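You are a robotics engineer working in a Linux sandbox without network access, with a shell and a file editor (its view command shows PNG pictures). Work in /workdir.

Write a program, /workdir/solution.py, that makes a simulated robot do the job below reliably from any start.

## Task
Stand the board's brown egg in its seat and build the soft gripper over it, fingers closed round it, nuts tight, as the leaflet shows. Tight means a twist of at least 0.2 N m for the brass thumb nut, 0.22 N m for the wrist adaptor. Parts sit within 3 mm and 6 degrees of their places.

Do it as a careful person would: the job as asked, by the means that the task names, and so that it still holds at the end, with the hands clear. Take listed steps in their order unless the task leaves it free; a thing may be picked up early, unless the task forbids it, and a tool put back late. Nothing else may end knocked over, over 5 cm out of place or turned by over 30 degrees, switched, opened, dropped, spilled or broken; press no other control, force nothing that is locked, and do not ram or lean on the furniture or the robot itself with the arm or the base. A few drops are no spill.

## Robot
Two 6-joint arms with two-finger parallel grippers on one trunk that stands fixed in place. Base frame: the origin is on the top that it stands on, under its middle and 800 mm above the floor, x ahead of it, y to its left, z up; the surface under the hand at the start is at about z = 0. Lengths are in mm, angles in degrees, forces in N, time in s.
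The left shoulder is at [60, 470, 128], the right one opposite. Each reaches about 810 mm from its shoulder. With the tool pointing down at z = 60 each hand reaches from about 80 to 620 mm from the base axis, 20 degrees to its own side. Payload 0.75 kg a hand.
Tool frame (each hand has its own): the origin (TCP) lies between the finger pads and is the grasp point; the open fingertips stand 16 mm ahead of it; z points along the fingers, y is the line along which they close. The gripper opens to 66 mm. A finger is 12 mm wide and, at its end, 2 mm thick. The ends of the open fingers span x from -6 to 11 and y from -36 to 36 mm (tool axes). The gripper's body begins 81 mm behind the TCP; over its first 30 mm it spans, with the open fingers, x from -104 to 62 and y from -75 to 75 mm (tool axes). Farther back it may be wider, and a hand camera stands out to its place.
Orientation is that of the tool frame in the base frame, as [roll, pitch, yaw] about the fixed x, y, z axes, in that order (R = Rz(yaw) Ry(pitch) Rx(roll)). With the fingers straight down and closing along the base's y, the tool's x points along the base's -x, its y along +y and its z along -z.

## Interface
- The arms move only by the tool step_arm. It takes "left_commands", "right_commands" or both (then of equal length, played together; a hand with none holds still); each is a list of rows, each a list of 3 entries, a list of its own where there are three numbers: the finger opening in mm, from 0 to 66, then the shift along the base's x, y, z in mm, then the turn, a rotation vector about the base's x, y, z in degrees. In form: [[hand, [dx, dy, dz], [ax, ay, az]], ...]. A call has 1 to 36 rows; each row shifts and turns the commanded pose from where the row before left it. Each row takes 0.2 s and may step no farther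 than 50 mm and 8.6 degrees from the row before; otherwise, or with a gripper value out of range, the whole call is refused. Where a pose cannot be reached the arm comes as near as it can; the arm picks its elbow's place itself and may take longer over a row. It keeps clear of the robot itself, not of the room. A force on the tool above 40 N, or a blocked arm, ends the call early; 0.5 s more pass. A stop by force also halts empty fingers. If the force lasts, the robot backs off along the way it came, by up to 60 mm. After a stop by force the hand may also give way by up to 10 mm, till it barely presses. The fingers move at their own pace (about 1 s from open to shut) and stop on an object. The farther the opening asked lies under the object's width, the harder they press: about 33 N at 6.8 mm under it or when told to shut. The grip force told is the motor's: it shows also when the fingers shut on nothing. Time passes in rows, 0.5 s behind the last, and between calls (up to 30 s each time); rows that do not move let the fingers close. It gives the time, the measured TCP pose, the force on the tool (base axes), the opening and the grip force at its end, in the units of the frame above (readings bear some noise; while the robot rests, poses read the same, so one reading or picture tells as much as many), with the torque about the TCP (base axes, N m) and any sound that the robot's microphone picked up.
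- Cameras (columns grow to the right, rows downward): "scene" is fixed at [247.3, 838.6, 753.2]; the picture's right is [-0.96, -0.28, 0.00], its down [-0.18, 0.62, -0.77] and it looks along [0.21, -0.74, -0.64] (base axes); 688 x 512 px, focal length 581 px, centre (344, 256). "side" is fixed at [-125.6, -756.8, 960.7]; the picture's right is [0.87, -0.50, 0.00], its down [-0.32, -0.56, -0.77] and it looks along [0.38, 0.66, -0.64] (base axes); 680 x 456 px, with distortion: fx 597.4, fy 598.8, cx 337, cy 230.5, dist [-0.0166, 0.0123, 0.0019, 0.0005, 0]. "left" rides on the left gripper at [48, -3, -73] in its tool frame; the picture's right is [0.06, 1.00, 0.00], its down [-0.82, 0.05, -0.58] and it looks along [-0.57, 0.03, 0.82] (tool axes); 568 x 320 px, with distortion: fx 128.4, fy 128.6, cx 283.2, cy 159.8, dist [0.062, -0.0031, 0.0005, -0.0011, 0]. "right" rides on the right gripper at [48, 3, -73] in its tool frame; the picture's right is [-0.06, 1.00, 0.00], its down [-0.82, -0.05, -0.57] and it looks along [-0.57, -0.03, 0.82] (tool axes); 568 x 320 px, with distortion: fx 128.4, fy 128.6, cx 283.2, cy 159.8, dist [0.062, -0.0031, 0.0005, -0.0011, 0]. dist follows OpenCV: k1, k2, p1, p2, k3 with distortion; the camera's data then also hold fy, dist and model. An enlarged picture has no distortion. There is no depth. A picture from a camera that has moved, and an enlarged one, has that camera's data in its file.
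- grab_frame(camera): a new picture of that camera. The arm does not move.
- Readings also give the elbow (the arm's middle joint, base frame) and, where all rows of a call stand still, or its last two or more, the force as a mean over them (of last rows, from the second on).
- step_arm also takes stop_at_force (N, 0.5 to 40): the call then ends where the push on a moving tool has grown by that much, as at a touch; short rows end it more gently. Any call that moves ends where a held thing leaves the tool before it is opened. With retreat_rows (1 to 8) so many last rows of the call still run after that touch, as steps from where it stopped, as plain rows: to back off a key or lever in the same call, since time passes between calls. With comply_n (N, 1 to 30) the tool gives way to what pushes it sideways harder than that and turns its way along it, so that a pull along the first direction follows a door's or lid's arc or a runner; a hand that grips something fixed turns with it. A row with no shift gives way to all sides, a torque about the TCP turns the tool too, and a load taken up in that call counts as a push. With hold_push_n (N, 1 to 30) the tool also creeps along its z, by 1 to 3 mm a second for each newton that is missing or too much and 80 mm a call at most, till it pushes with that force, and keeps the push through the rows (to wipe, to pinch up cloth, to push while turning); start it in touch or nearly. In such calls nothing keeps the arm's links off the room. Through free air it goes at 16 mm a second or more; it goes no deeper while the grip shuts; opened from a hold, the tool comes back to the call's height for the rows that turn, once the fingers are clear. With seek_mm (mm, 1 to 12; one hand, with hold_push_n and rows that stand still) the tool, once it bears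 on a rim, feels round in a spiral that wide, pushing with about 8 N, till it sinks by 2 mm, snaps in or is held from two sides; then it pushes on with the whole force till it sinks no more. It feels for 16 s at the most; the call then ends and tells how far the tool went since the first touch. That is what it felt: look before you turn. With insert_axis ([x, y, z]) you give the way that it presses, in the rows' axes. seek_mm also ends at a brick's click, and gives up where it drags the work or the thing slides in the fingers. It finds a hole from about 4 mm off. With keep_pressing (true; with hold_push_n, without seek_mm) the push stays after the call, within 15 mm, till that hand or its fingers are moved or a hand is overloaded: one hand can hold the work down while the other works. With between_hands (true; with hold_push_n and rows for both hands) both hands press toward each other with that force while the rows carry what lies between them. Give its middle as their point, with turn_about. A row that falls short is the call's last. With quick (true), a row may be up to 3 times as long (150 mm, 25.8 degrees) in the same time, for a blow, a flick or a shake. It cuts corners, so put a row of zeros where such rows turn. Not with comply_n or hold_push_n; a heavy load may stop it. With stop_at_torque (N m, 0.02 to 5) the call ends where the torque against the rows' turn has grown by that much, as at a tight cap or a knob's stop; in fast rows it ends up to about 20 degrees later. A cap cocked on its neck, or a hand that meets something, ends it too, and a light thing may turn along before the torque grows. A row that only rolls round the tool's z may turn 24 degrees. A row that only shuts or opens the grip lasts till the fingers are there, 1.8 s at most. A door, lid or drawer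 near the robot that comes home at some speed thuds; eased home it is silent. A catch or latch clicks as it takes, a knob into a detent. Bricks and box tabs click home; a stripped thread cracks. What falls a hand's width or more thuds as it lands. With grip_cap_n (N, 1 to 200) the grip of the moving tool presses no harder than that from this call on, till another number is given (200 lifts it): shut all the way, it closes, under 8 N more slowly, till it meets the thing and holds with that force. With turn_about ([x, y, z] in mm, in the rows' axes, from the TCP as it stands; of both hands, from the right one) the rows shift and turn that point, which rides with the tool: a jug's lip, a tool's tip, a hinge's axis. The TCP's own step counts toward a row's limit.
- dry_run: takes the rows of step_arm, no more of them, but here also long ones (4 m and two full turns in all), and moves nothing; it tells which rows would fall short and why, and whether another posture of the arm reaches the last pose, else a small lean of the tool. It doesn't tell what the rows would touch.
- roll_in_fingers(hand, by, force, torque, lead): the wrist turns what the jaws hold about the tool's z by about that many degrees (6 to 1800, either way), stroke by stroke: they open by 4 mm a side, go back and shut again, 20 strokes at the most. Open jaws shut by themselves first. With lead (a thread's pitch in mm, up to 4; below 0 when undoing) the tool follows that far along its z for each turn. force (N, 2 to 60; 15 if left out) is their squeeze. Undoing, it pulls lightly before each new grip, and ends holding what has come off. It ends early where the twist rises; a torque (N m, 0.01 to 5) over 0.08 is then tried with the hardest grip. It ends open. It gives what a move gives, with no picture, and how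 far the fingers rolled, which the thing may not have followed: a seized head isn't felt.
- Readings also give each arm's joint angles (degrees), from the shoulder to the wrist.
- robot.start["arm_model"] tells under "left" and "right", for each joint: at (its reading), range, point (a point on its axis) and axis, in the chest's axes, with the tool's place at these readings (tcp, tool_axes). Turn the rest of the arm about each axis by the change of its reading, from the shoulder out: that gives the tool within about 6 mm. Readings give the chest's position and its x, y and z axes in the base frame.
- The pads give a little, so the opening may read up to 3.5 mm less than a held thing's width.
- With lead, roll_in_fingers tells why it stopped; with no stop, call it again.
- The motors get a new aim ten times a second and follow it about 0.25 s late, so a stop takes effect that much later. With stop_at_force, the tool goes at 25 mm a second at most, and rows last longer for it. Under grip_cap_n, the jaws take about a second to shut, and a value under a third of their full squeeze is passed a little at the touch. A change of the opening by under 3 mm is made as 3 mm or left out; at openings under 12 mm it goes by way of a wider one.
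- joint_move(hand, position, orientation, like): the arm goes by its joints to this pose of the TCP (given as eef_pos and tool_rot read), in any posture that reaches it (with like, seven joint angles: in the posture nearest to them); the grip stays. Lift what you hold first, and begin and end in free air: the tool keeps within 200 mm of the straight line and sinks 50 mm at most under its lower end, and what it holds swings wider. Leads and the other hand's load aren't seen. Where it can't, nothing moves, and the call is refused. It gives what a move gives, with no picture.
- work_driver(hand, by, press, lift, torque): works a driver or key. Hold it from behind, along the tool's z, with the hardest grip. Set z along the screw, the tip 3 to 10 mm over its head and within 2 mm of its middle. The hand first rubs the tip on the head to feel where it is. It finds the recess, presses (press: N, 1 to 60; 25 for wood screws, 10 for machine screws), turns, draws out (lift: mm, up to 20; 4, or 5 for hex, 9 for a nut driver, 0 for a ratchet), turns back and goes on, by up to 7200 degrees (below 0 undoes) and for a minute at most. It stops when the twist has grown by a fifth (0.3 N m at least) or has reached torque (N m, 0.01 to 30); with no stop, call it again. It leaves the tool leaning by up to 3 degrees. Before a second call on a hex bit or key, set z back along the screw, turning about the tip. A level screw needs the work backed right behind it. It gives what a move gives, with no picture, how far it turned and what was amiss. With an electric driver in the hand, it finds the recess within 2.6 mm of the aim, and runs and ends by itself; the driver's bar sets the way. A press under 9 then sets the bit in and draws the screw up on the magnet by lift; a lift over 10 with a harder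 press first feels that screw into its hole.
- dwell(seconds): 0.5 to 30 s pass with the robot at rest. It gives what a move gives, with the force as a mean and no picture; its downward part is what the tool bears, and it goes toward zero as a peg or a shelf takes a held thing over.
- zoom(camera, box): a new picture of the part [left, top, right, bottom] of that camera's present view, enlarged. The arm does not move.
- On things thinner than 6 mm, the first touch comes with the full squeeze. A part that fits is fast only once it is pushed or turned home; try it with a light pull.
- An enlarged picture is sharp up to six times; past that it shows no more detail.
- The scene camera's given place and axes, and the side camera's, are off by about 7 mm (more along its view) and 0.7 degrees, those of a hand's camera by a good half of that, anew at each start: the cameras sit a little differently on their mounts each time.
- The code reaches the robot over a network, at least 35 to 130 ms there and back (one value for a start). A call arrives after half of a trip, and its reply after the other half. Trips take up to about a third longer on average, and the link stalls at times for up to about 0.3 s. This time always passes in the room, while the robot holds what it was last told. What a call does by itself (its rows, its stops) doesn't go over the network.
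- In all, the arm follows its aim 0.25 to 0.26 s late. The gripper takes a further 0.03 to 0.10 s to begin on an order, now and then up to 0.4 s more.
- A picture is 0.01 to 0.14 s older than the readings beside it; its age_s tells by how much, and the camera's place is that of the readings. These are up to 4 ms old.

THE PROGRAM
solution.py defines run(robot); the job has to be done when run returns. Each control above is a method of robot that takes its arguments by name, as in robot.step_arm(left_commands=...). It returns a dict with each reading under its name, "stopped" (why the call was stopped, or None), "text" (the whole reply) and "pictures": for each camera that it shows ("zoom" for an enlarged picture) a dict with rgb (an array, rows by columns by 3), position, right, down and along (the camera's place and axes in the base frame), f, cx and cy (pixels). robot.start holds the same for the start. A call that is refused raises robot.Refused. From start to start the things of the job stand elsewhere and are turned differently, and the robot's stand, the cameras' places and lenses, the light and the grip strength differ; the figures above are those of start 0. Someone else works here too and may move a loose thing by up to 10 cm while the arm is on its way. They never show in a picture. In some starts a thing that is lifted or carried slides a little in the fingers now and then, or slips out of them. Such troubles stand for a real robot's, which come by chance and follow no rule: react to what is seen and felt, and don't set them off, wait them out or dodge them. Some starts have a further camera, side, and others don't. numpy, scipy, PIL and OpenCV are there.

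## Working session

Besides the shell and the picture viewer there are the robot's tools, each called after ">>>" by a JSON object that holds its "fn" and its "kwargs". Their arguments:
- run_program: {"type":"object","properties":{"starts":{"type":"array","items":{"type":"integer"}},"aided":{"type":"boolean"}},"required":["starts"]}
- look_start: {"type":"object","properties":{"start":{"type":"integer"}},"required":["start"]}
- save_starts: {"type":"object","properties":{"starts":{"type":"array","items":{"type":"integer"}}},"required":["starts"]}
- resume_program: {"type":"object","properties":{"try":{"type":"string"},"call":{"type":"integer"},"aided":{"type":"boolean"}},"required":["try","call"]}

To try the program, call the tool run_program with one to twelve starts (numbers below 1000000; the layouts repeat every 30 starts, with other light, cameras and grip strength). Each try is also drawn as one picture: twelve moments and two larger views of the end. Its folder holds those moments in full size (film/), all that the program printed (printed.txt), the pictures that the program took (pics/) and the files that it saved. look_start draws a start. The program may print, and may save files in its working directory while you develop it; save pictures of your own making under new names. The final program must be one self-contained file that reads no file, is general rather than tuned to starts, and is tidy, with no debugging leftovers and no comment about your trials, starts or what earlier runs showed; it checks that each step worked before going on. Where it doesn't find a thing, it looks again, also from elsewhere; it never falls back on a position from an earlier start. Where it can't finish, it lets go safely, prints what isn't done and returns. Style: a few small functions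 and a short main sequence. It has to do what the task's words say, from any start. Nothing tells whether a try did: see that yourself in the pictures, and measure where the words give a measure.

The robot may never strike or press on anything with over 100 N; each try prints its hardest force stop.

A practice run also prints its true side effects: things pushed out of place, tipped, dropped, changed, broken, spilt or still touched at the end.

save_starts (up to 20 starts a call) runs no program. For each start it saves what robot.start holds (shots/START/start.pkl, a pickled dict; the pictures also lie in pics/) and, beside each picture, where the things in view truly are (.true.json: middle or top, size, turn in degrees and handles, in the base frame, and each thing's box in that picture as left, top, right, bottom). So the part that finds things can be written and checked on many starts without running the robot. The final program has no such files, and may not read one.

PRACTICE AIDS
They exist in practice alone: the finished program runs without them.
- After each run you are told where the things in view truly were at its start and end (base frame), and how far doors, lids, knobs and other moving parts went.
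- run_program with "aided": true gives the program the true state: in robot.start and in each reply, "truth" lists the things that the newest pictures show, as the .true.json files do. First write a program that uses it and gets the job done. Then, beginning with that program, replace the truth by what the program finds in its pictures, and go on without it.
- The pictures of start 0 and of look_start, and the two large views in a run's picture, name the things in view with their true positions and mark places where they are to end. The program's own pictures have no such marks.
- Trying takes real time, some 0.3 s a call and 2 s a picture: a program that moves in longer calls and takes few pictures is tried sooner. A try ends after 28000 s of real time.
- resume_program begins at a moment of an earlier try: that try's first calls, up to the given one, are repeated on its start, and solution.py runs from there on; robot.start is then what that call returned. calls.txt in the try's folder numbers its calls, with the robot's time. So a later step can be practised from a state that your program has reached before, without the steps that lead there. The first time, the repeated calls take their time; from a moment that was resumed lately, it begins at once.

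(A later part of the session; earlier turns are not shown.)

```bash
cd /workdir; for s in 136 137 138 139 140 141 142 144 147; do echo "== $s"; grep -E "^(FIT finger|slide|pick finger|PRINT)|    enter|easiest finger" runs/050_start$s/log.txt | awk '/FIT finger 1/{f=1} /FIT ring/{f=0} f' | grep -vE "^easiest" | cut -c1-175 | awk '/^FIT finger/{g=1} g' | head -40 | grep -vE "enter" | head -22; done
```

```text
== 136
FIT finger 1
pick finger calls 857-870 t 1140 cpu 0.9 back 50 width 13.9 off [ 2.1  0.1 -0.6  0.5 -0.5 -0.1]
slide calls 889-947 t 1197 cpu 5.6 
FIT finger 2
pick finger calls 959-975 t 1234 cpu 2.0 back 50 width 18.1 off [-0.5  0.3 -1.3  1.3  0.  -0.2]
slide calls 995-1076 t 1309 cpu 10.8 
PRINT 1093 Once more: the finger does not sit right.
pick finger calls 1102-1115 t 1353 cpu 1.2 back 50 width 18.1 off [ 1.2  0.4 -0.   1.3  1.4 -0.6]
slide calls 1133-1172 t 1387 cpu 7.1 
FIT finger 3
pick finger calls 1183-1199 t 1418 cpu 2.3 back 50 width 13.9 off [ 1.   0.1  0.1  0.3 -0.8  0. ]
slide calls 1219-1261 t 1468 cpu 8.0 
PRINT 1276 Once more: the ring is not where it was seen.
PRINT 1440 Once more: the ring is not where it was seen.
PRINT 1578 Once more: the ring does not sit right.
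== 137
FIT finger 1
pick finger calls 921-933 t 1268 cpu 0.9 back 50 width 13.8 off [-0.2 -0.1 -0.4 -0.3  0.5 -0.4]
slide calls 952-1263 SETBACK the finger does not go into its slot
PRINT 1263 Once more: the finger does not go into its slot.
== 138
FIT finger 1
pick finger calls 940-953 t 1200 cpu 1.1 back 50 width 17.8 off [ 1.9 -0.3  0.4 -1.2 -1.3  0.3]
pick finger calls 988-1001 t 1247 cpu 1.0 back 50 width 14.0 off [ 0.6 -0.2 -1.6 -0.5  0.4  0.2]
slide calls 1021-1138 t 1346 cpu 11.2 
FIT finger 2
pick finger calls 1146-1159 t 1368 cpu 1.0 back 50 width 4.0 off [ 2.  -0.2 -0.8 -1.  -0.3 -0.4]
slide calls 1182-1246 t 1436 cpu 10.4 
PRINT 1264 Once more: the finger does not sit right.
PRINT 1273 Once more: the finger is not where it was seen.
pick finger calls 1277-1293 t 1491 cpu 1.0 back 50 width 3.6 off [-1.4 -0.6  0.7 -2.2 -0.6 -0.2]
slide calls 1312-1400 t 1573 cpu 8.9 
PRINT 1413 Once more: the right arm has no free way.
PRINT 1423 Once more: the right arm has no free way.
PRINT 1424 Not parked yet: the right arm met something.
PRINT 1434 Not parked yet: the right arm has no free way.
PRINT 1444 Not parked yet: the right arm has no free way.
PRINT 1454 Not parked yet: the right arm has no free way.
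PRINT 1464 Not parked yet: the right arm has no free way.
== 139
FIT finger 1
pick finger calls 938-950 t 1254 cpu 1.0 back 50 width 14.0 off [-0.8 -0.4  0.1 -1.4  0.1 -0.1]
slide calls 970-1149 t 1398 cpu 18.2 
FIT finger 2
pick finger calls 1157-1170 t 1420 cpu 2.2 back 50 width 18.2 off [ 0.   0.  -0.7 -0.1 -0.2 -0.6]
slide calls 1199-1260 t 1488 cpu 8.2 
FIT finger 3
pick finger calls 1277-1290 t 1529 cpu 2.3 back 50 width 14.0 off [ 0.3 -0.2  0.8 -0.6 -0.6  0.2]
slide calls 1311-1585 SETBACK the finger does not go into its slot
PRINT 1585 Once more: the finger does not go into its slot.
== 140
FIT finger 1
pick finger calls 996-1012 t 1288 cpu 0.9 back 50 width 13.9 off [-0.2 -0.1 -0.2 -0.7  1.1 -0.5]
slide calls 1031-1132 t 1376 cpu 14.2 
FIT finger 2
pick finger calls 1140-1153 t 1398 cpu 1.1 back 50 width 17.8 off [-0.2  0.1 -0.7  0.1 -0.5 -0.6]
slide calls 1173-1318 t 1525 cpu 17.2 
FIT finger 3
pick finger calls 1329-1343 t 1551 cpu 1.0 back 50 width 13.9 off [ 0.8 -0.2 -1.1 -0.8 -0.2  0.2]
slide calls 1364-1442 t 1625 cpu 13.5 
PRINT 1459 Once more: the finger does not sit right.
pick finger calls 1468-1484 t 1666 cpu 0.7 back 50 width 13.9 off [-0.   0.3  1.   1.1  0.9 -0.1]
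slide calls 1484-1489 t 1668 cpu 1.9 
PRINT 1577 Once more: the ring is not where it was.
PRINT 1587 Once more: the ring is not where it was seen.
PRINT 1861 Once more: the adaptor is not where it was seen.
PRINT 2160 Once more: the coupling does not sit right.
PRINT 2458 Once more: the egg still leans.
PRINT 2641 Once more: the left arm has no free way.
PRINT 2689 Once more: the left arm has no free way.
== 141
FIT finger 1
pick finger calls 908-920 t 1159 cpu 0.8 back 50 width 13.7 off [-0.2 -0.1  0.6 -0.5  0.1 -0.4]
slide calls 939-988 t 1208 cpu 6.0 
FIT finger 2
pick finger calls 996-1009 t 1228 cpu 1.0 back 50 width 17.9 off [-0.7  0.2 -0.5  0.7 -0.5  0.3]
slide calls 1038-1093 t 1286 cpu 6.4 
FIT finger 3
pick finger calls 1104-1118 t 1318 cpu 1.0 back 50 width 13.7 off [-0.6 -0.2 -0.6 -0.6  0.4  0.1]
slide calls 1138-1188 t 1371 cpu 7.8 
PRINT 1980 Once more: the egg still leans.
PRINT 2182 Once more: the egg still leans.
PRINT 2386 Once more: the egg still leans.
== 142
FIT finger 1
pick finger calls 934-948 t 1299 cpu 0.8 back 50 width 13.7 off [ 0.5 -0.5 -0.3 -1.8  0.7  0.1]
slide calls 967-1010 t 1347 cpu 5.7 
FIT finger 2
pick finger calls 1021-1036 t 1372 cpu 0.9 back 50 width 17.8 off [-1.1  0.2 -0.3  0.5  0.2 -0.4]
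slide calls 1065-1116 t 1435 cpu 5.5 
FIT finger 3
pick finger calls 1127-1142 t 1470 cpu 1.0 back 50 width 13.7 off [-0.3  0.2 -0.2  0.9 -0.   0.7]
slide calls 1162-1272 t 1573 cpu 9.1 
== 144
FIT finger 1
pick finger calls 995-1009 t 1346 cpu 0.9 back 50 width 14.0 off [ 0.1 -0.4  0.9 -1.6  0.6 -0.6]
slide calls 1028-1160 t 1464 cpu 20.6 
FIT finger 2
pick finger calls 1177-1191 t 1499 cpu 0.8 back 50 width 4.1 off [-0.3 -0.   0.5 -0.1 -0.2 -0.3]
slide calls 1214-1287 t 1570 cpu 8.8 
FIT finger 3
pick finger calls 1299-1316 t 1605 cpu 1.1 back 50 width 14.0 off [ 0.7 -0.  -0.3 -0.2 -0.3 -0. ]
slide calls 1337-1521 t 1761 cpu 17.0 
PRINT 2370 Once more: the egg still leans.
== 147
FIT finger 1
pick finger calls 870-883 t 1154 cpu 0.9 back 50 width 13.9 off [-1.5 -0.3  0.9 -1.2  0.8  0. ]
slide calls 902-1026 t 1254 cpu 13.2 
FIT finger 2
pick finger calls 1034-1048 t 1276 cpu 1.0 back 50 width 4.0 off [-0.4 -0.  -1.1 -0.2 -0.6  0. ]
slide calls 1071-1213 SETBACK the finger has slipped
PRINT 1213 Once more: the finger has slipped.
PRINT 1242 Once more: the right hand met something.
PRINT 1263 Once more: the right hand met something.
PRINT 1280 Once more: the finger is not where it was seen.
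```

```bash
cd /workdir; awk '/FIT finger 1/{f=1} f' runs/050_start137/log.txt | grep -E "watch|enter|align|holds|see .* finger|lead" | cut -c1-250 | head -70
```

```text
   see 925 right finger True score 0.82 seen 166 sur 1 step [-0.4  0.6  1.   2.4  2.4 -0.3] doubt [3.1 3.1 3.  5.  5.  5. ]
   see 930 right finger True score 0.80 seen 138 sur 6 step [ 0.1  0.5  1.4  0.3 -0.   0.2] doubt [0.3 0.3 1.  0.3 0.2 0.2]
   see 944 right finger True score 0.76 seen 110 sur 4 step [-0.2 -1.7  0.5 -2.1 -0.1 -1.1] doubt [0.3 1.3 1.2 4.  2.  2. ]
   see 947 right finger True score 0.64 seen 81 sur 1 step [-0.  -0.  -0.4 -0.4  0.   0.4] doubt [0.1 0.1 0.6 0.4 0.3 0.3]
    watch 947 None True [43.8 -2.1 -1.4  0.1 -0.3  1.1] F [-0.4  1.2  1.7] stand [ 4.1 -1.4  0.1  0.   0.1 -2.8]
   see 950 right finger True score 0.68 seen 79 sur 4 step [ 0.  -0.1 -0.9 -0.4 -0.3  0.6] doubt [0.1 0.2 0.5 0.5 0.3 0.3]
    watch 950 None True [42.5 -0.5 -3.  -0.  -0.7  1.5] F [-1.5 -1.3  0.8] stand [ 4.1 -1.3  0.1  0.1  0.1 -2.8]
   see 953 right finger True score 0.70 seen 84 sur 4 step [-0.   0.  -0.6  0.1 -0.1  0.7] doubt [0.1 0.2 0.5 0.4 0.3 0.4]
    watch 953 None True [30.5 -1.1 -0.8  0.6 -0.5  0.4] F [-7.  -7.5 -3.2] stand [ 4.1 -1.3  0.1  0.   0.1 -2.8]
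   see 954 scene finger False score 0.42 seen 237 sur 19 step [ 0.5  0.1 -1.4  0.4 -0.6  0.2] doubt [0.2 0.4 0.5 0.4 0.3 0.3]
    watch 954 scene False [30.5 -1.1 -0.7  0.6 -0.5  0.4] F [-7.  -7.5 -3.2] stand [ 4.2 -1.2  0.1  0.1  0.1 -2.8]
   see 955 side finger None  step [] doubt [0.2 0.3 0.6 0.4 0.3 0.3]
    watch 955 side None [30.5 -1.1 -0.7  0.6 -0.5  0.4] F [-7.  -7.5 -3.2] stand [ 4.2 -1.3  0.1  0.1  0.1 -2.8]
   see 966 right finger True score 0.69 seen 86 sur 2 step [-0.  -0.1 -0.6 -0.2 -0.2 -0.1] doubt [0.1 0.1 0.5 0.4 0.3 0.3]
    watch 966 None True [27.8 -0.9 -0.6  0.1 -0.7 -0. ] F [ 3.   3.1 -0.6] stand [ 4.2 -1.2  0.1  0.1  0.1 -2.8]
   see 967 scene finger False score 0.32 seen 238 sur 9 step [ 0.5  0.1 -0.1  0.1 -0.4  0.3] doubt [0.2 0.3 0.5 0.3 0.3 0.3]
    watch 967 scene False [27.8 -0.9 -0.6  0.2 -0.7 -0. ] F [ 3.   3.1 -0.6] stand [ 4.2 -1.2  0.1  0.1  0.1 -2.8]
   see 968 side finger None  step [] doubt [0.2 0.3 0.6 0.3 0.3 0.3]
    watch 968 side None [27.8 -0.9 -0.6  0.2 -0.7 -0. ] F [ 3.   3.1 -0.6] stand [ 4.3 -1.2  0.1  0.1  0.1 -2.8]
   see 978 right finger True score 0.72 seen 84 sur 5 step [-0.1 -0.1 -0.6 -0.3  0.  -0.3] doubt [0.1 0.1 0.4 0.3 0.3 0.3]
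    watch 978 None True [29.9 -1.  -0.2 -0.  -0.3  0.2] F [1.4 4.1 0.2] stand [ 4.3 -1.2  0.1  0.1  0.1 -2.8]
   see 979 scene finger False score 0.41 seen 235 sur 25 step [ 0.6  0.2 -0.6  0.3 -0.8  0.5] doubt [0.2 0.3 0.5 0.3 0.3 0.3]
    watch 979 scene False [29.9 -1.  -0.2 -0.  -0.3  0.2] F [1.4 4.1 0.2] stand [ 4.3 -1.2  0.1  0.1  0.1 -2.8]
   see 980 side finger None  step [] doubt [0.2 0.3 0.5 0.3 0.3 0.3]
    watch 980 side None [29.9 -1.  -0.2 -0.  -0.3  0.2] F [1.4 4.1 0.2] stand [ 4.3 -1.2  0.1  0.1  0.1 -2.8]
    align 952-983 [ 0.1 -0.1 -0.1  0.  -0.2  0.2] doubt [0.2 0.2 0.5 0.3 0.3 0.3]
    enter True 0.1,0.0,-0.1|-3  -1.6,0.4,-0.3|-5  -3.8,1.6,-0.3|-3  -5.4,-1.4,0.2|-6  -6.0,-0.5,-0.9|-7  -6.1,0.1,-1.1|-2  -6.0,1.0,-1.1|2  -6.1,1.0,-1.0|3  -6.2,0.6,-1.0|4  -6.3,0.7,-1.0|3  -6.4,0.3,-0.8|3  -6.3,-0.2,-0.6|3  -6.4,-0.3,-0.5|1  -6.4,-
   see 1008 scene finger False score 0.44 seen 233 sur 33 step [ 0.8  0.2 -0.8  0.5 -0.7  0.5] doubt [0.2 0.3 0.5 0.3 0.3 0.3]
    watch 1008 scene False [22.7 -0.   0.4 -1.3 -0.9  1.8] F [-8.1  1.8  0.2] stand [ 5.1 -1.1  0.1  0.1  0.1 -2.6]
   see 1009 side finger None  step [] doubt [0.2 0.3 0.5 0.3 0.3 0.4]
    watch 1009 side None [22.8 -0.2  0.5 -1.4 -1.   1.8] F [-8.1  1.8  0.2] stand [ 5.3 -1.3  0.1  0.1  0.1 -2.6]
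   see 1010 right finger True score 0.71 seen 89 sur 1 step [-0.   0.  -0.4  0.1  0.   0.3] doubt [0.1 0.1 0.4 0.3 0.3 0.3]
    watch 1010 None True [22.8 -0.9  0.  -1.7 -1.2  2.2] F [-8.1  1.8  0.2] stand [ 5.3 -1.3  0.1  0.1  0.1 -2.6]
   see 1013 scene finger False score 0.47 seen 233 sur 12 step [ 0.3  0.  -0.2  0.  -0.8  0.1] doubt [0.2 0.3 0.5 0.3 0.3 0.3]
    watch 1013 scene False [23.5 -2.3  0.4 -0.4  0.2  0.4] F [-14.2  -8.2  -4.9] stand [ 7.1 -2.5  0.2 -0.   0.3 -2.1]
   see 1014 side finger None  step [] doubt [0.2 0.3 0.5 0.3 0.3 0.3]
    watch 1014 side None [23.  -0.4  0.1 -0.5  0.1  0.4] F [-14.2  -8.2  -4.9] stand [ 6.6 -1.5  0.2 -0.   0.5 -2. ]
   see 1015 right finger True score 0.69 seen 89 sur 2 step [-0.1 -0.  -0.3 -0.1  0.1 -0.1] doubt [0.1 0.1 0.4 0.3 0.3 0.3]
    watch 1015 None True [22.3 -1.2 -0.6 -0.5  0.4  0.4] F [-14.2  -8.2  -4.9] stand [ 6.5 -1.6  0.2 -0.   0.6 -2. ]
    holds 1017 False short 24.5 misfit 24.7 mm 0.6 deg
   see 1018 right finger True score 0.70 seen 86 sur 1 step [-0.1  0.  -0.2  0.   0.  -0.1] doubt [0.1 0.1 0.4 0.3 0.3 0.3]
    watch 1018 None True [22.5 -1.1 -1.6  0.2 -0.6  0.2] F [-11.3  -6.2  -6.2] stand [ 6.1 -2.1  0.2  0.   0.4 -1.8]
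   see 1019 scene finger False score 0.44 seen 236 sur 19 step [ 0.6  0.   0.3  0.  -0.9  0.3] doubt [0.2 0.4 0.5 0.3 0.3 0.4]
    watch 1019 scene False [22.7 -1.  -1.   0.4 -0.8  0.2] F [-11.3  -6.2  -6.2] stand [ 6.4 -2.   0.1  0.   0.3 -1.8]
   see 1020 side finger None  step [] doubt [0.2 0.3 0.5 0.3 0.3 0.4]
    watch 1020 side None [22.7 -1.1 -0.9  0.4 -0.8  0.2] F [-11.3  -6.2  -6.2] stand [ 6.5 -2.2  0.1  0.   0.2 -1.8]
   see 1031 right finger True score 0.70 seen 84 sur 1 step [-0.   0.  -0.1 -0.  -0.   0.3] doubt [0.1 0.1 0.4 0.3 0.3 0.3]
    watch 1031 None True [30.  -1.   0.2  0.4 -0.8 -0.2] F [2.  3.2 0.1] stand [ 6.5 -2.2  0.1  0.   0.2 -1.8]
   see 1032 scene finger False score 0.41 seen 230 sur 8 step [ 0.3 -0.   0.3 -0.2 -0.6  0.4] doubt [0.2 0.3 0.5 0.3 0.3 0.4]
    watch 1032 scene False [30.  -1.   0.2  0.4 -0.8 -0.2] F [2.  3.2 0.1] stand [ 6.6 -2.2  0.1  0.   0.2 -1.8]
   see 1033 side finger None  step [] doubt [0.2 0.3 0.5 0.3 0.3 0.4]
    watch 1033 side None [30.  -1.   0.3  0.4 -0.8 -0.2] F [2.  3.2 0.1] stand [ 6.7 -2.2  0.1  0.   0.2 -1.8]
   see 1036 right finger True score 0.68 seen 83 sur 0 step [-0.  -0.1 -0.1 -0.  -0.   0. ] doubt [0.1 0.1 0.4 0.3 0.3 0.4]
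    watch 1036 None True [29.7 -0.6 -0.2  0.3 -0.8  0.5] F [ 0.3  2.5 -1. ] stand [ 6.7 -2.2  0.1  0.   0.2 -1.8]
   see 1037 scene finger False score 0.56 seen 230 sur 28 step [ 0.6  0.2 -1.   0.5 -0.8  0.3] doubt [0.2 0.3 0.5 0.3 0.3 0.4]
    watch 1037 scene False [29.7 -0.6 -0.2  0.3 -0.8  0.5] F [ 0.3  2.5 -1. ] stand [ 6.7 -2.1  0.1  0.   0.2 -1.8]
   see 1038 side finger None  step [] doubt [0.2 0.3 0.5 0.3 0.3 0.4]
    watch 1038 side None [29.7 -0.6 -0.2  0.3 -0.8  0.5] F [ 0.3  2.5 -1. ] stand [ 6.7 -2.1  0.1  0.   0.2 -1.8]
    align 1017-1039 [ 0.4  0.4 -0.3  0.4 -0.7  0.4] doubt [0.2 0.2 0.5 0.3 0.3 0.4]
    enter True 0.1,0.5,-0.5|-4  -3.3,-1.2,0.4|-8  -6.2,0.3,0.2|-8  -6.2,0.4,0.1|-5  -6.2,0.5,0.1|-4  -6.3,0.3,0.1|-4  -6.5,0.3,0.2|-3  -6.4,0.2,0.1|-3  -6.5,0.1,-0.0|-2  -6.5,0.1,-0.0|-3  -6.5,-0.1,-0.1|-3  -6.6,-0.2,-0.0|-3  -6.7,-0.2,-0.0|1  -6.7,-
   see 1061 scene finger False score 0.60 seen 230 sur 30 step [ 0.5 -0.1 -0.9  0.  -1.3  0.3] doubt [0.2 0.3 0.5 0.3 0.3 0.4]
    watch 1061 scene False [22.8  0.2  0.4  0.1  0.2  0.3] F [-12.  -10.4  -3.7] stand [ 7.4 -1.8  0.1  0.   0.1 -1.8]
   see 1062 side finger None  step [] doubt [0.2 0.3 0.5 0.3 0.3 0.4]
    watch 1062 side None [23.  -0.2  0.6  0.   0.1  0.3] F [-12.  -10.4  -3.7] stand [ 7.5 -2.1  0.1  0.   0.1 -1.8]
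   see 1063 right finger True score 0.69 seen 90 sur 0 step [-0.   0.  -0.1 -0.   0.1 -0.2] doubt [0.1 0.1 0.4 0.3 0.3 0.4]
    watch 1063 None True [22.4 -1.   0.7 -0.1  0.2  0.1] F [-12.  -10.4  -3.7] stand [ 7.5 -2.1  0.1  0.   0.1 -1.8]
   see 1066 scene finger False score 0.55 seen 232 sur 43 step [ 0.8  0.2 -0.9  0.5 -1.2  0.5] doubt [0.2 0.3 0.5 0.3 0.3 0.4]
    watch 1066 scene False [22.3 -0.2  0.3  0.   0.3  0.3] F [-12.   -6.2   0.3] stand [ 7.8 -1.8  0.1  0.   0.1 -1.9]
   see 1067 side finger None  step [] doubt [0.2 0.3 0.5 0.3 0.3 0.4]
    watch 1067 side None [22.4 -0.4  0.4 -0.1  0.2  0.3] F [-12.   -6.2   0.3] stand [ 7.9 -1.9  0.1  0.   0.1 -1.9]
```

```bash
cd /workdir/dev; cat pic.py; cat eggrep.py | head -40; ls ../runs/050_start137 | head -50; grep -n "" ../runs/050_start137/calls.txt | sed -n '950,956p'
```

```text
"""python3 pic.py folder n1,n2,.. [cols] [crop share]: montage of the pictures taken at (or first after) these calls."""
import sys, glob, cv2, numpy as np
def files(folder):
    calls = [int(l.split()[0]) for l in open('/workdir/runs/%s/calls.txt' % folder) if l.split()[-1] in ('zoom', 'grab_frame')]
    fs = sorted((f for f in glob.glob('/workdir/runs/%s/pics/*.png' % folder) if '/000_' not in f), key=lambda f: int(f.split('/')[-1].split('_')[0]))
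    return dict(zip(calls, fs))
if __name__ == '__main__':
    ims = []; cols = int(sys.argv[2]); share = float(sys.argv[3]) if len(sys.argv) > 3 else 1; W = 1560 // cols; H = int(W * .7)
    for spec in sys.argv[1].split(';'):
        folder, ns = spec.split(':'); F = files(folder)
        for n in map(int, ns.split(',')):
            n = min(k for k in F if k >= n); im = cv2.imread(F[n]); h, w = im.shape[:2]; hh = int(h * share / 2); ww = min(int(hh / .7), w // 2)
            im = cv2.resize(im[h // 2 - hh:h // 2 + hh, w // 2 - ww:w // 2 + ww], (W, H), interpolation=cv2.INTER_CUBIC)
            im = (255 * (im / 255.) ** .75).astype(np.uint8)
            cv2.putText(im, '%s %d' % (folder[9:], n), (4, 18), 0, .6, (0, 255, 255), 2); ims.append(im)
    ims += [ims[0] * 0] * (-len(ims) % cols)
    cv2.imwrite('/workdir/pics/m.png', np.vstack([np.hstack(ims[i:i + cols]) for i in range(0, len(ims), cols)]))
import sys, re, glob, json, copy
from sol import *
np.set_printoptions(suppress=True, linewidth=190, precision=1)
_log=lambda *a: None
exec(open('hooks.py').read()); log=_log
def picture(folder, n):
    calls = [int(l.split()[0]) for l in open('/workdir/runs/%s/calls.txt' % folder) if l.split()[-1] in ('zoom', 'grab_frame')]
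    files = sorted((f for f in glob.glob('/workdir/runs/%s/pics/*.png' % folder) if '/000_' not in f), key=lambda f: int(f.split('/')[-1].split('_')[0]))
    assert len(calls) == len(files), (len(calls), len(files))
    f = files[calls.index(n)]
    p = json.load(open(f[:-3] + 'json')); p['rgb'] = cv2.imread(f)[..., ::-1].copy(); return View(p), 'zoom' not in f
def blocks(folder):
    cur = []
    for l in open('/workdir/runs/%s/log.txt' % folder):
        m = re.match(r'\s+see (\d+) (\w+) ', l)
        if l.startswith(('NUDGED', '   settled', 'CHECKPOINT', '   peek')): cur = []
        elif m and (int(m[1]), m[2]) not in cur: cur.append((int(m[1]), m[2]))
        elif l.startswith('MEASURE'):
            m = re.search(r'est (\S+) dir (\S+) true (\d+)', l)
            if cur: yield cur, float(m[1]), float(m[2]), int(m[3])
            cur = []
def replay(folder, variant, show=False):
    global CELL
    f = sorted(glob.glob('/workdir/runs/%s/ck_*.pkl' % folder), key=lambda f: int(f.split('_')[-1][:-4]))[2]
    c, _ = load(f); CELL = c; out = []
    seat, egg = [[p for p in c.parts if p.placed and p.kind.name == k][0] for k in ('seat', 'egg')]
    for views, est, d, true in blocks(folder):
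        c.belief.jolt(c.stand, 1); variant(c, seat, egg, None); tr = []
        for n, name in views:
            v, whole = picture(folder, n); cam = [k for k in c.fixed + [a.camera for a in c.arms] if k.name == name][0]
            for a in c.arms: a.q = PARKED
            if cam.parent is not None:
                arm = cam.parent; arm.q = joint_angles(arm.shoulder, arm.side, v.told @ inv(np.median(cam.mounts, 0)))
                if whole:
                    play = slice(arm.span.stop - 6, arm.span.stop); arm.errors[12:] = 0; c.belief.cov[play] = 0; c.belief.cov[:, play] = 0; c.belief.cov[play, play] += spread(PLAY)
            c.stamp(v, cam)
            if whole:
                for t in (c.board, c.stand): c.observe(t, v, .62, PUSHED)
            else:
                r = variant(c, seat, egg, v); z = (inv(c.stand.world()) @ egg.world())[:3, 2]; tr.append('%s%s%.1f' % (name[0], r, angle(z, Z)))
calls.txt
cf_120.pkl
cf_162.pkl
cf_234.pkl
cf_296.pkl
cf_327.pkl
cf_40.pkl
cf_600.pkl
cf_766.pkl
ck_113.pkl
ck_1263.pkl
ck_1277.pkl
ck_228.pkl
ck_290.pkl
ck_315.pkl
ck_33.pkl
ck_593.pkl
ck_748.pkl
ck_921.pkl
film
film.png
log.txt
o
pics
printed.txt
solution.py
950:950 1286.9 s zoom
951:951 1287.9 s step_arm
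952:952 1288.9 s step_arm
953:953 1289.0 s zoom
954:954 1289.4 s zoom
955:955 1289.7 s zoom
956:956 1290.7 s step_arm
```

```bash
cd /workdir/dev; python3 pic.py '050_start137:953,954,1061;050_start136:890,891,892' 3 0.9; grep -E "watch (89[0-9]|90[0-9])" ../runs/050_start136/log.txt | cut -c1-120 | head
```

```text
    watch 890 None True [29.2  0.1 -1.1  2.1 -0.6 -0.2] F [-1.4 -2.1 -0.2] stand [-12.4   6.6   0.5  -0.1   0.  -10.8]
    watch 891 scene True [29.4  0.7 -0.3  1.4 -0.7 -0.1] F [-1.4 -2.1 -0.2] stand [-12.3   6.7   0.4  -0.1   0.  -10.8]
    watch 892 side None [29.4  0.8 -0.3  1.4 -0.7 -0. ] F [-1.4 -2.1 -0.2] stand [-12.3   6.7   0.4  -0.1   0.1 -10.8]
    watch 903 None True [29.2 -1.3 -0.1  1.1 -0.5  0.5] F [1.8 5.5 2.1] stand [-12.3   6.7   0.4  -0.1   0.  -10.8]
    watch 904 scene True [29.1 -1.1  0.2  0.8 -0.4  0.6] F [1.8 5.5 2.1] stand [-12.2   6.7   0.4  -0.1   0.  -10.8]
    watch 905 side None [29.1 -1.1  0.2  0.8 -0.4  0.6] F [1.8 5.5 2.1] stand [-12.2   6.7   0.4  -0.1   0.  -10.8]
```

View /workdir/pics/m.png

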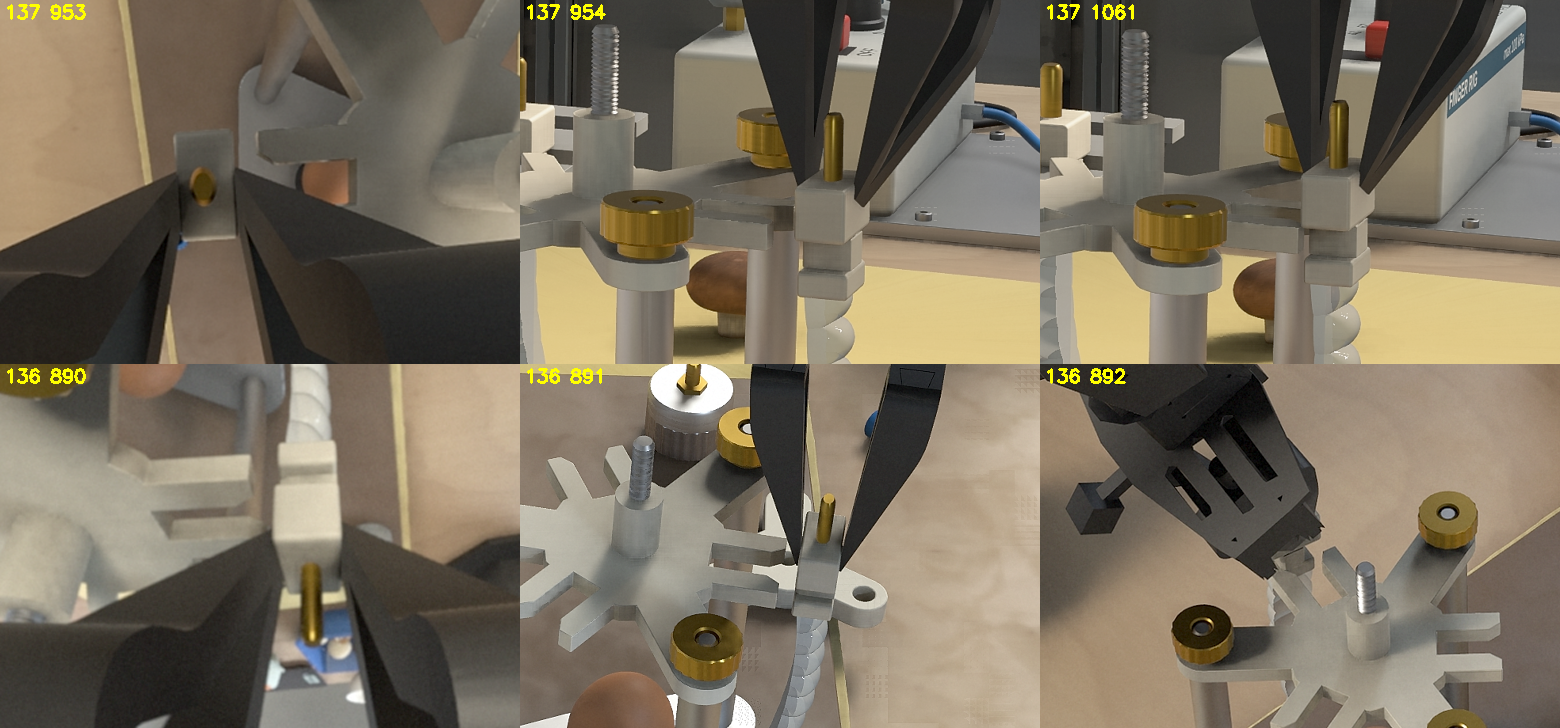

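```bash
cd /workdir; grep -n "PRINT" runs/050_start143/log.txt | head -3; awk '/FIT nut 2/{f=1} f' runs/050_start143/log.txt | grep -vE "see .*(jaws|board|stand|palm)" | tail -n +1 | grep -B14 -A8 -m1 "STOP" | cut -c1-420
```

```text
439:PRINT 535 Once more: the right arm met something.
456:PRINT 545 Once more: the right arm has no free way.
473:PRINT 554 Once more: the right arm met something.
FIT nut 2
easiest calls 530-530 t 640 cpu 0.7 nut [-13.3 259.4   8.2] tilt 1 left theta 30 tilt 30 rest None
   send 531 right 19 rows from [ 49.7  43.4  17.9  -3.8 105.5   3.3] to [ 76.5  42.5  53.3 -23.2  49.4 -65.8] miss [ -0.7  15.2 -33.4   5.   24.   -7.5] F [2.3 9.6 4.9] None time: 646.5 | left_eef_pos: [298.3, 506.2, 359.3] | left_tool_rot: [-179.9, 19.5, -171.2] | left_wrist_force: [0.2, -0.3, -1.0] | left_wrist_torque: [0.02, -0.04, -0.02] | left_grip_width: 28.8 | left_grip_force: 0.1 | left_joint angles: [-8.6, -
   send 532 right 4 rows from [ 75.8  57.7  19.9 -18.3  73.4 -73.4] to [ 76.5  42.5  53.3 -23.2  49.4 -65.8] miss [  0.   14.8 -32.5   4.4  22.8  -7.4] F [3.  8.3 4.8] None time: 648.0 | left_eef_pos: [298.3, 506.1, 359.3] | left_tool_rot: [-179.9, 19.5, -171.2] | left_wrist_force: [0.0, 0.0, 0.3] | left_wrist_torque: [0.01, 0.0, -0.01] | left_grip_width: 28.8 | left_grip_force: 0.1 | left_joint angles: [-8.6, -29.6,
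   send 533 right 4 rows from [ 76.5  57.3  20.7 -18.8  72.2 -73.2] to [ 76.5  42.5  53.3 -23.2  49.4 -65.8] miss [  0.   14.9 -32.7   4.4  22.9  -7.4] F [2.1 7.9 4.9] None time: 649.6 | left_eef_pos: [298.3, 506.1, 359.3] | left_tool_rot: [-179.9, 19.5, -171.2] | left_wrist_force: [0.0, 0.8, -0.4] | left_wrist_torque: [0.0, 0.02, 0.05] | left_grip_width: 28.8 | left_grip_force: 0.1 | left_joint angles: [-8.6, -29.6,
   send 534 right 4 rows from [ 76.5  57.4  20.6 -18.8  72.2 -73.2] to [ 76.5  42.5  53.3 -23.2  49.4 -65.8] miss [  1.5  14.8 -32.6   2.8  22.7  -6.2] F [ 0.5  1.8 -1.1] None time: 651.2 | left_eef_pos: [298.3, 506.2, 359.3] | left_tool_rot: [-179.9, 19.5, -171.2] | left_wrist_force: [-0.1, 0.2, 0.0] | left_wrist_torque: [0.01, 0.02, 0.01] | left_grip_width: 28.8 | left_grip_force: 0.1 | left_joint angles: [-8.6, -2
   STOP 535 stopped in row 5 (right hand): the arm was blocked; the commanded pose is now the measured one
   send 535 right 4 rows from [ 78.   57.4  20.6 -20.4  72.1 -72. ] to [ 76.5  42.5  53.3 -23.2  49.4 -65.8] miss [  1.5  14.7 -32.3   2.7  22.5  -6.1] F [ 0.  -0.6  1. ] stopped in row 5 (right hand): the arm was blocked; the commanded pose is now the measured one time: 653.2 | left_eef_pos: [298.3, 506.2, 359.3] | left_tool_rot: [-179.9, 19.5, -171.2] | left_wrist_force: [0.3, -0.4, 0.4] | left_wrist_torque: [0.0, 
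confirm nut calls 530-535 SETBACK the right arm met something
PRINT 535 Once more: the right arm met something.
    at persist > attempt > choose > confirm > confirm > examine > go > travel
    TRUTH setback seat [-1, -1, 49] y-172 t0; egg [-1, -1, 83] y-138 t5; palm [-7, -13, 203] y149 t0; nut [69, -2, 190] y-58 t0
recover calls 535-539 t 653 cpu 0.4 
   send 540 right 24 rows from [ 78.   57.2  21.  -20.5  71.9 -72. ] to [37.9 41.5 42.8 10.3 78.6 17.6] miss [  0.2  10.9 -22.   -0.9  14.7   2.1] F [6.3 4.9 4.9] None time: 659.5 | left_eef_pos: [298.3, 506.2, 359.3] | left_tool_rot: [-179.9, 19.5, -171.2] | left_wrist_force: [0.4, 0.9, -0.4] | left_wrist_torque: [0.03, -0.01, -0.01] | left_grip_width: 28.8 | left_grip_force: 0.1 | left_joint angles: [-8.6, -29.6, 0
   send 541 right 2 rows from [38.  52.3 20.8  9.4 93.4 19.7] to [37.9 41.5 42.8 10.3 78.6 17.6] miss [ -0.2  11.5 -23.2  -0.1  14.9   2.2] F [3.3 2.9 1.3] None time: 660.6 | left_eef_pos: [298.3, 506.2, 359.3] | left_tool_rot: [-179.9, 19.5, -171.2] | left_wrist_force: [-1.0, -0.2, 0.2] | left_wrist_torque: [-0.01, 0.0, 0.02] | left_grip_width: 28.8 | left_grip_force: 0.0 | left_joint angles: [-8.6, -29.6, 0.0, 94.1
```

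```bash
cd /workdir; grep -vE "see .*(jaws|board|stand|palm)" runs/050_start138/log.txt | grep -B10 -A10 -m1 "PRINT 1413" | cut -c1-420; echo ======; grep -vE "see .*(jaws|board|stand|palm)" runs/050_start140/log.txt | grep -B8 -A4 -m1 "PRINT 2641" | cut -c1-330
```

```text
   see 1407 right finger False score 0.47 seen 87 sur 28 / score 0.50 seen 114 sur 25 step [ 9.8 11.4 -6.9 -3.6 -4.9  4.1] doubt [1.5 1.6 1.5 2.5 2.5 2.5]
   send 1408 right 16 rows from [  73.2   55.7   11.3  -46.    91.7 -162.3] to [  49.9   11.2   69.8   20.    66.  -129.4] miss [  2.1  29.8 -53.   -5.5  36.8   7.5] F [14.4 18.7 12.1] None time: 1585.0 | left_eef_pos: [296.7, 505.0, 362.4] | left_tool_rot: [179.7, 21.1, -172.1] | left_wrist_force: [0.7, 0.3, -0.2] | left_wrist_torque: [-0.05, -0.02, -0.03] | left_grip_width: 36.2 | left_grip_force: 0.1 | left_joint 
   send 1409 right 6 rows from [  52.    41.    16.7   14.5  102.8 -121.8] to [  49.9   11.2   69.8   20.    66.  -129.4] miss [ -0.8  27.2 -53.3   0.8  38.4  10.4] F [15.5 18.6 14.2] None time: 1587.0 | left_eef_pos: [296.7, 505.0, 362.4] | left_tool_rot: [179.7, 21.1, -172.1] | left_wrist_force: [0.3, -0.2, 0.1] | left_wrist_torque: [0.0, 0.0, 0.02] | left_grip_width: 36.2 | left_grip_force: 0.1 | left_joint angles
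   send 1410 right 6 rows from [  49.    38.4   16.5   20.7  104.4 -119. ] to [  49.9   11.2   69.8   20.    66.  -129.4] miss [ -0.8  27.3 -53.5   0.7  38.5  10.4] F [15.6 18.4 14.2] None time: 1589.0 | left_eef_pos: [296.6, 505.0, 362.4] | left_tool_rot: [179.7, 21.1, -172.1] | left_wrist_force: [0.4, -1.0, -0.4] | left_wrist_torque: [0.03, -0.05, 0.0] | left_grip_width: 36.2 | left_grip_force: 0.1 | left_joint ang
   send 1411 right 6 rows from [  49.    38.4   16.3   20.7  104.5 -119. ] to [  49.9   11.2   69.8   20.    66.  -129.4] miss [ -0.8  26.9 -52.9   0.7  38.1  10.3] F [15.3 17.8 14.5] None time: 1590.2 | left_eef_pos: [296.6, 505.0, 362.4] | left_tool_rot: [179.7, 21.1, -172.1] | left_wrist_force: [0.5, 0.7, 0.3] | left_wrist_torque: [-0.04, 0.0, 0.01] | left_grip_width: 36.2 | left_grip_force: 0.0 | left_joint angle
   send 1412 right 6 rows from [  49.    38.1   16.9   20.7  104.1 -119.1] to [  49.9   11.2   69.8   20.    66.  -129.4] miss [ -0.9  27.  -53.1   0.8  38.3  10.3] F [15.5 18.6 14.5] None time: 1591.2 | left_eef_pos: [296.6, 505.0, 362.4] | left_tool_rot: [179.7, 21.1, -172.1] | left_wrist_force: [0.3, 0.3, -1.3] | left_wrist_torque: [-0.04, 0.04, 0.0] | left_grip_width: 36.2 | left_grip_force: 0.1 | left_joint angl
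   send 1413 right 6 rows from [  49.    38.2   16.7   20.7  104.2 -119.1] to [  49.9   11.2   69.8   20.    66.  -129.4] miss [ -0.8  26.9 -53.    0.7  38.2  10.4] F [16.3 17.8 15.6] None time: 1592.3 | left_eef_pos: [296.6, 505.0, 362.4] | left_tool_rot: [179.7, 21.1, -172.1] | left_wrist_force: [-0.2, 0.9, 1.2] | left_wrist_torque: [-0.03, 0.0, -0.02] | left_grip_width: 36.2 | left_grip_force: 0.0 | left_joint ang
    misfit 0.1 mm 0.0 deg [ 0.1  0.  -0.   0.   0.   0. ] doubt [1.5 1.5 1.5 2.5 2.5 2.5] stand [ 1.8 -2.9 -0.7] board [365.1  37.7   0.2]
    TRUTH inspect seat [-16, -16, 49] y-110 t0; egg [-16, -16, 83] y-88 t5; palm [-3, -17, 203] y-91 t0; finger [71, 80, 37] y30 t88; finger [-52, -17, 146] y179 t0; nut [-51, 45, 190] y-20 t0; nut [-52, -76, 190] y60 t0; nut [54, -17, 190] y155 t0; stand [383, 34, 110] y-91 t0
inspect finger calls 1405-1413 SETBACK the right arm has no free way
PRINT 1413 Once more: the right arm has no free way.
    at persist > attempt > inspect > inspect > inspect > examine > go
    TRUTH setback seat [-16, -16, 49] y-110 t0; egg [-16, -16, 83] y-88 t5; palm [-3, -17, 203] y-91 t0; finger [71, 80, 37] y30 t88; finger [-52, -17, 146] y179 t0; nut [-51, 45, 190] y-20 t0; nut [-52, -76, 190] y60 t0; nut [54, -17, 190] y155 t0; stand [383, 34, 110] y-91 t0
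recover calls 1413-1417 t 1592 cpu 0.4 
   send 1418 right 6 rows from [  49.    38.1   16.8   20.7  104.2 -119. ] to [  50.4   11.9   69.6   19.7   65.3 -129.2] miss [  0.6  26.4 -53.3  -1.2  38.4   9.5] F [14.  18.2 16.3] None time: 1594.2 | left_eef_pos: [296.6, 505.0, 362.4] | left_tool_rot: [179.7, 21.1, -172.1] | left_wrist_force: [1.1, -0.5, 0.7] | left_wrist_torque: [0.04, -0.02, 0.02] | left_grip_width: 36.2 | left_grip_force: 0.0 | left_joint ang
   send 1419 right 6 rows from [  51.    38.3   16.3   18.5  103.7 -119.7] to [  50.4   11.9   69.6   19.7   65.3 -129.2] miss [  0.7  26.4 -53.4  -1.2  38.4   9.5] F [14.8 17.9 16. ] None time: 1595.2 | left_eef_pos: [296.6, 505.0, 362.4] | left_tool_rot: [179.7, 21.1, -172.1] | left_wrist_force: [-0.6, 0.1, -0.3] | left_wrist_torque: [0.01, -0.01, -0.02] | left_grip_width: 36.2 | left_grip_force: 0.0 | left_joint a
   send 1420 right 6 rows from [  51.1   38.3   16.3   18.5  103.7 -119.7] to [  50.4   11.9   69.6   19.7   65.3 -129.2] miss [  0.6  25.9 -52.4  -1.2  37.9   9.4] F [14.2 18.4 17.3] None time: 1596.5 | left_eef_pos: [296.6, 505.0, 362.4] | left_tool_rot: [179.7, 21.1, -172.1] | left_wrist_force: [-0.4, 0.5, -0.9] | left_wrist_torque: [0.02, 0.0, -0.01] | left_grip_width: 36.2 | left_grip_force: 0.0 | left_joint ang
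   send 1421 right 6 rows from [  51.    37.8   17.2   18.5  103.2 -119.8] to [  50.4   11.9   69.6   19.7   65.3 -129.2] miss [  0.7  25.9 -52.4  -1.3  37.8   9.3] F [14.6 17.7 16.4] None time: 1597.5 | left_eef_pos: [296.6, 505.0, 362.4] | left_tool_rot: [179.7, 21.1, -172.1] | left_wrist_force: [-0.7, 0.4, -0.6] | left_wrist_torque: [0.0, -0.02, -0.01] | left_grip_width: 36.2 | left_grip_force: 0.1 | left_joint an
   send 1422 right 6 rows from [  51.1   37.8   17.3   18.4  103.1 -119.9] to [  50.4   11.9   69.6   19.7   65.3 -129.2] miss [  0.7  25.9 -52.4  -1.3  37.9   9.4] F [14.1 17.1 16.6] None time: 1598.5 | left_eef_pos: [296.6, 505.0, 362.4] | left_tool_rot: [179.7, 21.1, -172.1] | left_wrist_force: [0.8, 0.5, 1.0] | left_wrist_torque: [-0.01, -0.02, -0.04] | left_grip_width: 36.2 | left_grip_force: 0.0 | left_joint an
   send 1423 right 6 rows from [  51.1   37.8   17.2   18.4  103.1 -119.8] to [  50.4   11.9   69.6   19.7   65.3 -129.2] miss [  0.7  26.  -52.6  -1.3  38.    9.4] F [14.5 18.4 17. ] None time: 1599.5 | left_eef_pos: [296.6, 505.0, 362.4] | left_tool_rot: [179.7, 21.1, -172.1] | left_wrist_force: [-0.3, -0.2, 0.3] | left_wrist_torque: [-0.05, 0.01, 0.03] | left_grip_width: 36.2 | left_grip_force: 0.1 | left_joint an
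confirm finger calls 1417-1423 SETBACK the right arm has no free way
======
   EGG 2590 t 3001 step_arm tilt 6 [321.0, -1.0, 83.0] -78.0
   EGG 2592 t 3003 step_arm tilt 3 [323.0, -1.0, 84.0] -78.0
   EGG 2593 t 3003 step_arm tilt 2 [323.0, 0.0, 84.0] -78.0
   settled 2595 [ 0.7 -0.5  0.5  0.2  0.8  0.1] w 27.1 true 2
   EGG 2598 t 3019 step_arm tilt 5 [321.0, 0.0, 83.0] -79.0
   see 2602 scene manifold True score 0.81 seen 113 sur 6 step [ 0.1 -0.1 -0.   0.  -0.   0.1] doubt [0.1 0.1 0.1 0.1 0.1 0.1]
   see 2602 scene egg True score 0.88 seen 34 sur 1 step [ 2.   0.6  0.1  1.5 -5.3  0. ] doubt [2.2 2.2 0.7 5.  5.  0.1]
   see 2603 side manifold True score 0.80 seen 131 sur 3 step [-0.1  0.1 -0.  -0.1 -0.1 -0.1] doubt [0.1 0.2 0.1 0.1 0.1 0.1]
PRINT 2641 Once more: the left arm has no free way.
    at persist > <lambda> > right_egg > leans > leans > examine > go
    TRUTH setback seat [-16, -16, 49] y103 t0; egg [-16, -16, 83] y-79 t5; palm [-22, -26, 203] y150 t0; finger [3, -47, 146] y-60 t0; ring [-56, -15, 203] y-57 t0; finger [3, 17, 146] y60 t0; ring [5, 20, 203] y112 t0; finger [-52, -15, 146] y179 t0; ring [4, -50, 203] y21 t0; manifold [-26, -16, 214] y-91 t0; nut [-51, 45, 190
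   see 2644 scene manifold True score 0.85 seen 139 sur 1 step [ 0.  0.  0. -0.  0.  0.] doubt [0.1 0.1 0.1 0.1 0.1 0.1]
   see 2645 side manifold True score 0.82 seen 112 sur 0 step [-0. -0.  0. -0. -0. -0.] doubt [0.1 0.2 0.1 0.1 0.1 0.1]
```

```bash
cd /workdir; grep -E "send 53[12] " runs/050_start143/log.txt | cut -c400-700;  grep -B25 "FIT nut 2" runs/050_start143/log.txt | grep -vE "see .*(jaws|board|stand|palm)" | cut -c1-260 | tail -12; grep -E "send 26[0-9][0-9] " runs/050_start140/log.txt | cut -c1-220 | head -5; grep -hE "^   send" runs/04[5-9]*/log.txt runs/050*/log.txt | cut -c1-170 | awk '{print}' | wc -l;  for f in runs/04[5-9]*/log.txt runs/050*/log.txt; do n=$(grep -cE "^   send.*time:" $f); [ $n -gt 0 ] && echo $f $n; done
```

```text
oint angles: [-8.6, -29.6, 0.0, 94.1, 0.0, 96.1, 0.2] | left_elbow: [-34.9, 456.0, 418.0] | right_eef_pos: [283.6, 168.1, 136.7] | right_tool_rot: [-146.9, -9.1, -32.9] | right_wrist_force: [2.3, 9
angles: [-8.6, -29.6, 0.0, 94.1, 0.0, 96.1, 0.2] | left_elbow: [-34.9, 456.0, 418.0] | right_eef_pos: [277.5, 172.5, 138.1] | right_tool_rot: [-146.0, -9.4, -32.2] | right_wrist_force: [3.0, 8.3, 
   see 513 right nut True score 0.82 seen 120 sur 0 step [ 0.  -0.1  0.2  0.1  0.2 -0. ] doubt [0.2 0.4 0.6 0.5 0.5 0.1]
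    wind 519 t 632 [0.5,-0.0,9.1 F-1,-2,1 T0.12/0.11 w24.3] -> [0.2,0.3,8.8 F10,8,6 T0.14/0.20 w24.3] tilt 0.2 stand [ 1.9  0.6 -0.8] h 160.0 
   send 520 right 4 rows from [ 47.6  35.3  43.1   1.8  88.  -16.7] to [50.6 35.6 42.7 -6.8 88.3 15.5] miss [ -1.1  -0.4   0.6   3.2  -0.7 -13.9] F [7.5 8.6 7. ] stopped in row 4 (right hand): the torque grew by the amount asked; the commanded pose is now the 
    wind 520 t 634 [0.2,0.3,8.8 F10,8,6 T0.14/0.20 w24.3] -> [0.6,0.6,8.6 F8,9,7 T-0.16/-0.17 w24.3] tilt 0.6 stand [ 1.9  0.6 -0.8] h 160.0 (right hand): the torque grew by the amount asked; th
    tighten 522 0.46 [0.5,0.5,8.6 F-4,-6,-5 T0.41/0.42 w24.3] [0.4,0.4,8.7 F2,2,1 T0.42/0.46 w24.3]
screw nut calls 333-528 t 640 cpu 8.5 
   see 530 right nut True score 0.83 seen 159 sur 1 step [-0.   0.   0.1  0.1  0.4  0. ] doubt [0.2 0.4 0.6 0.5 0.5 0.1]
    misfit 0.5 mm 1.1 deg [-0.  -0.6 -0.1 -1.1  0.3  0.8] doubt [0.1 0.2 0.4 0.4 0.4 0. ] stand [ 1.4 -0.6 -0.6] board [364.6 -48.    0.2]
    TRUTH inspect seat [-16, -16, 49] y-172 t0; egg [-16, -16, 83] y-138 t5; palm [-22, -28, 203] y149 t0; nut [54, -17, 190] y-58 t0; coupling [94, 37, 30] y-73 t90; stand [381, -50, 110] y-91 t0
inspect nut calls 528-530 t 640 cpu 0.9 
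CHECKPOINT 530 t 640 wall 1805 cpu 100 {'step_arm': [381, 1322, 630], 'grab_frame': [42, 52, 0], 'zoom': [107, 137, 0]}
FIT nut 2
455
runs/047_start100/log.txt 6
runs/047_start101/log.txt 3
runs/047_start103/log.txt 3
runs/047_start112/log.txt 4
runs/047_start115/log.txt 7
runs/047_start119/log.txt 4
runs/047_start90/log.txt 7
runs/047_start92/log.txt 55
runs/047_start95/log.txt 31
runs/047_start97/log.txt 17
runs/047_start98/log.txt 156
runs/047_start99/log.txt 4
runs/048_start120/log.txt 1
runs/048_start122/log.txt 1
runs/048_start125/log.txt 1
runs/048_start127/log.txt 3
runs/048_start128/log.txt 3
runs/048_start129/log.txt 1
runs/049_start13/log.txt 1
runs/050_start133/log.txt 2
runs/050_start136/log.txt 5
runs/050_start137/log.txt 3
runs/050_start138/log.txt 40
runs/050_start139/log.txt 3
runs/050_start140/log.txt 3
runs/050_start141/log.txt 3
runs/050_start142/log.txt 3
runs/050_start143/log.txt 54
runs/050_start144/log.txt 4
runs/050_start147/log.txt 4
```

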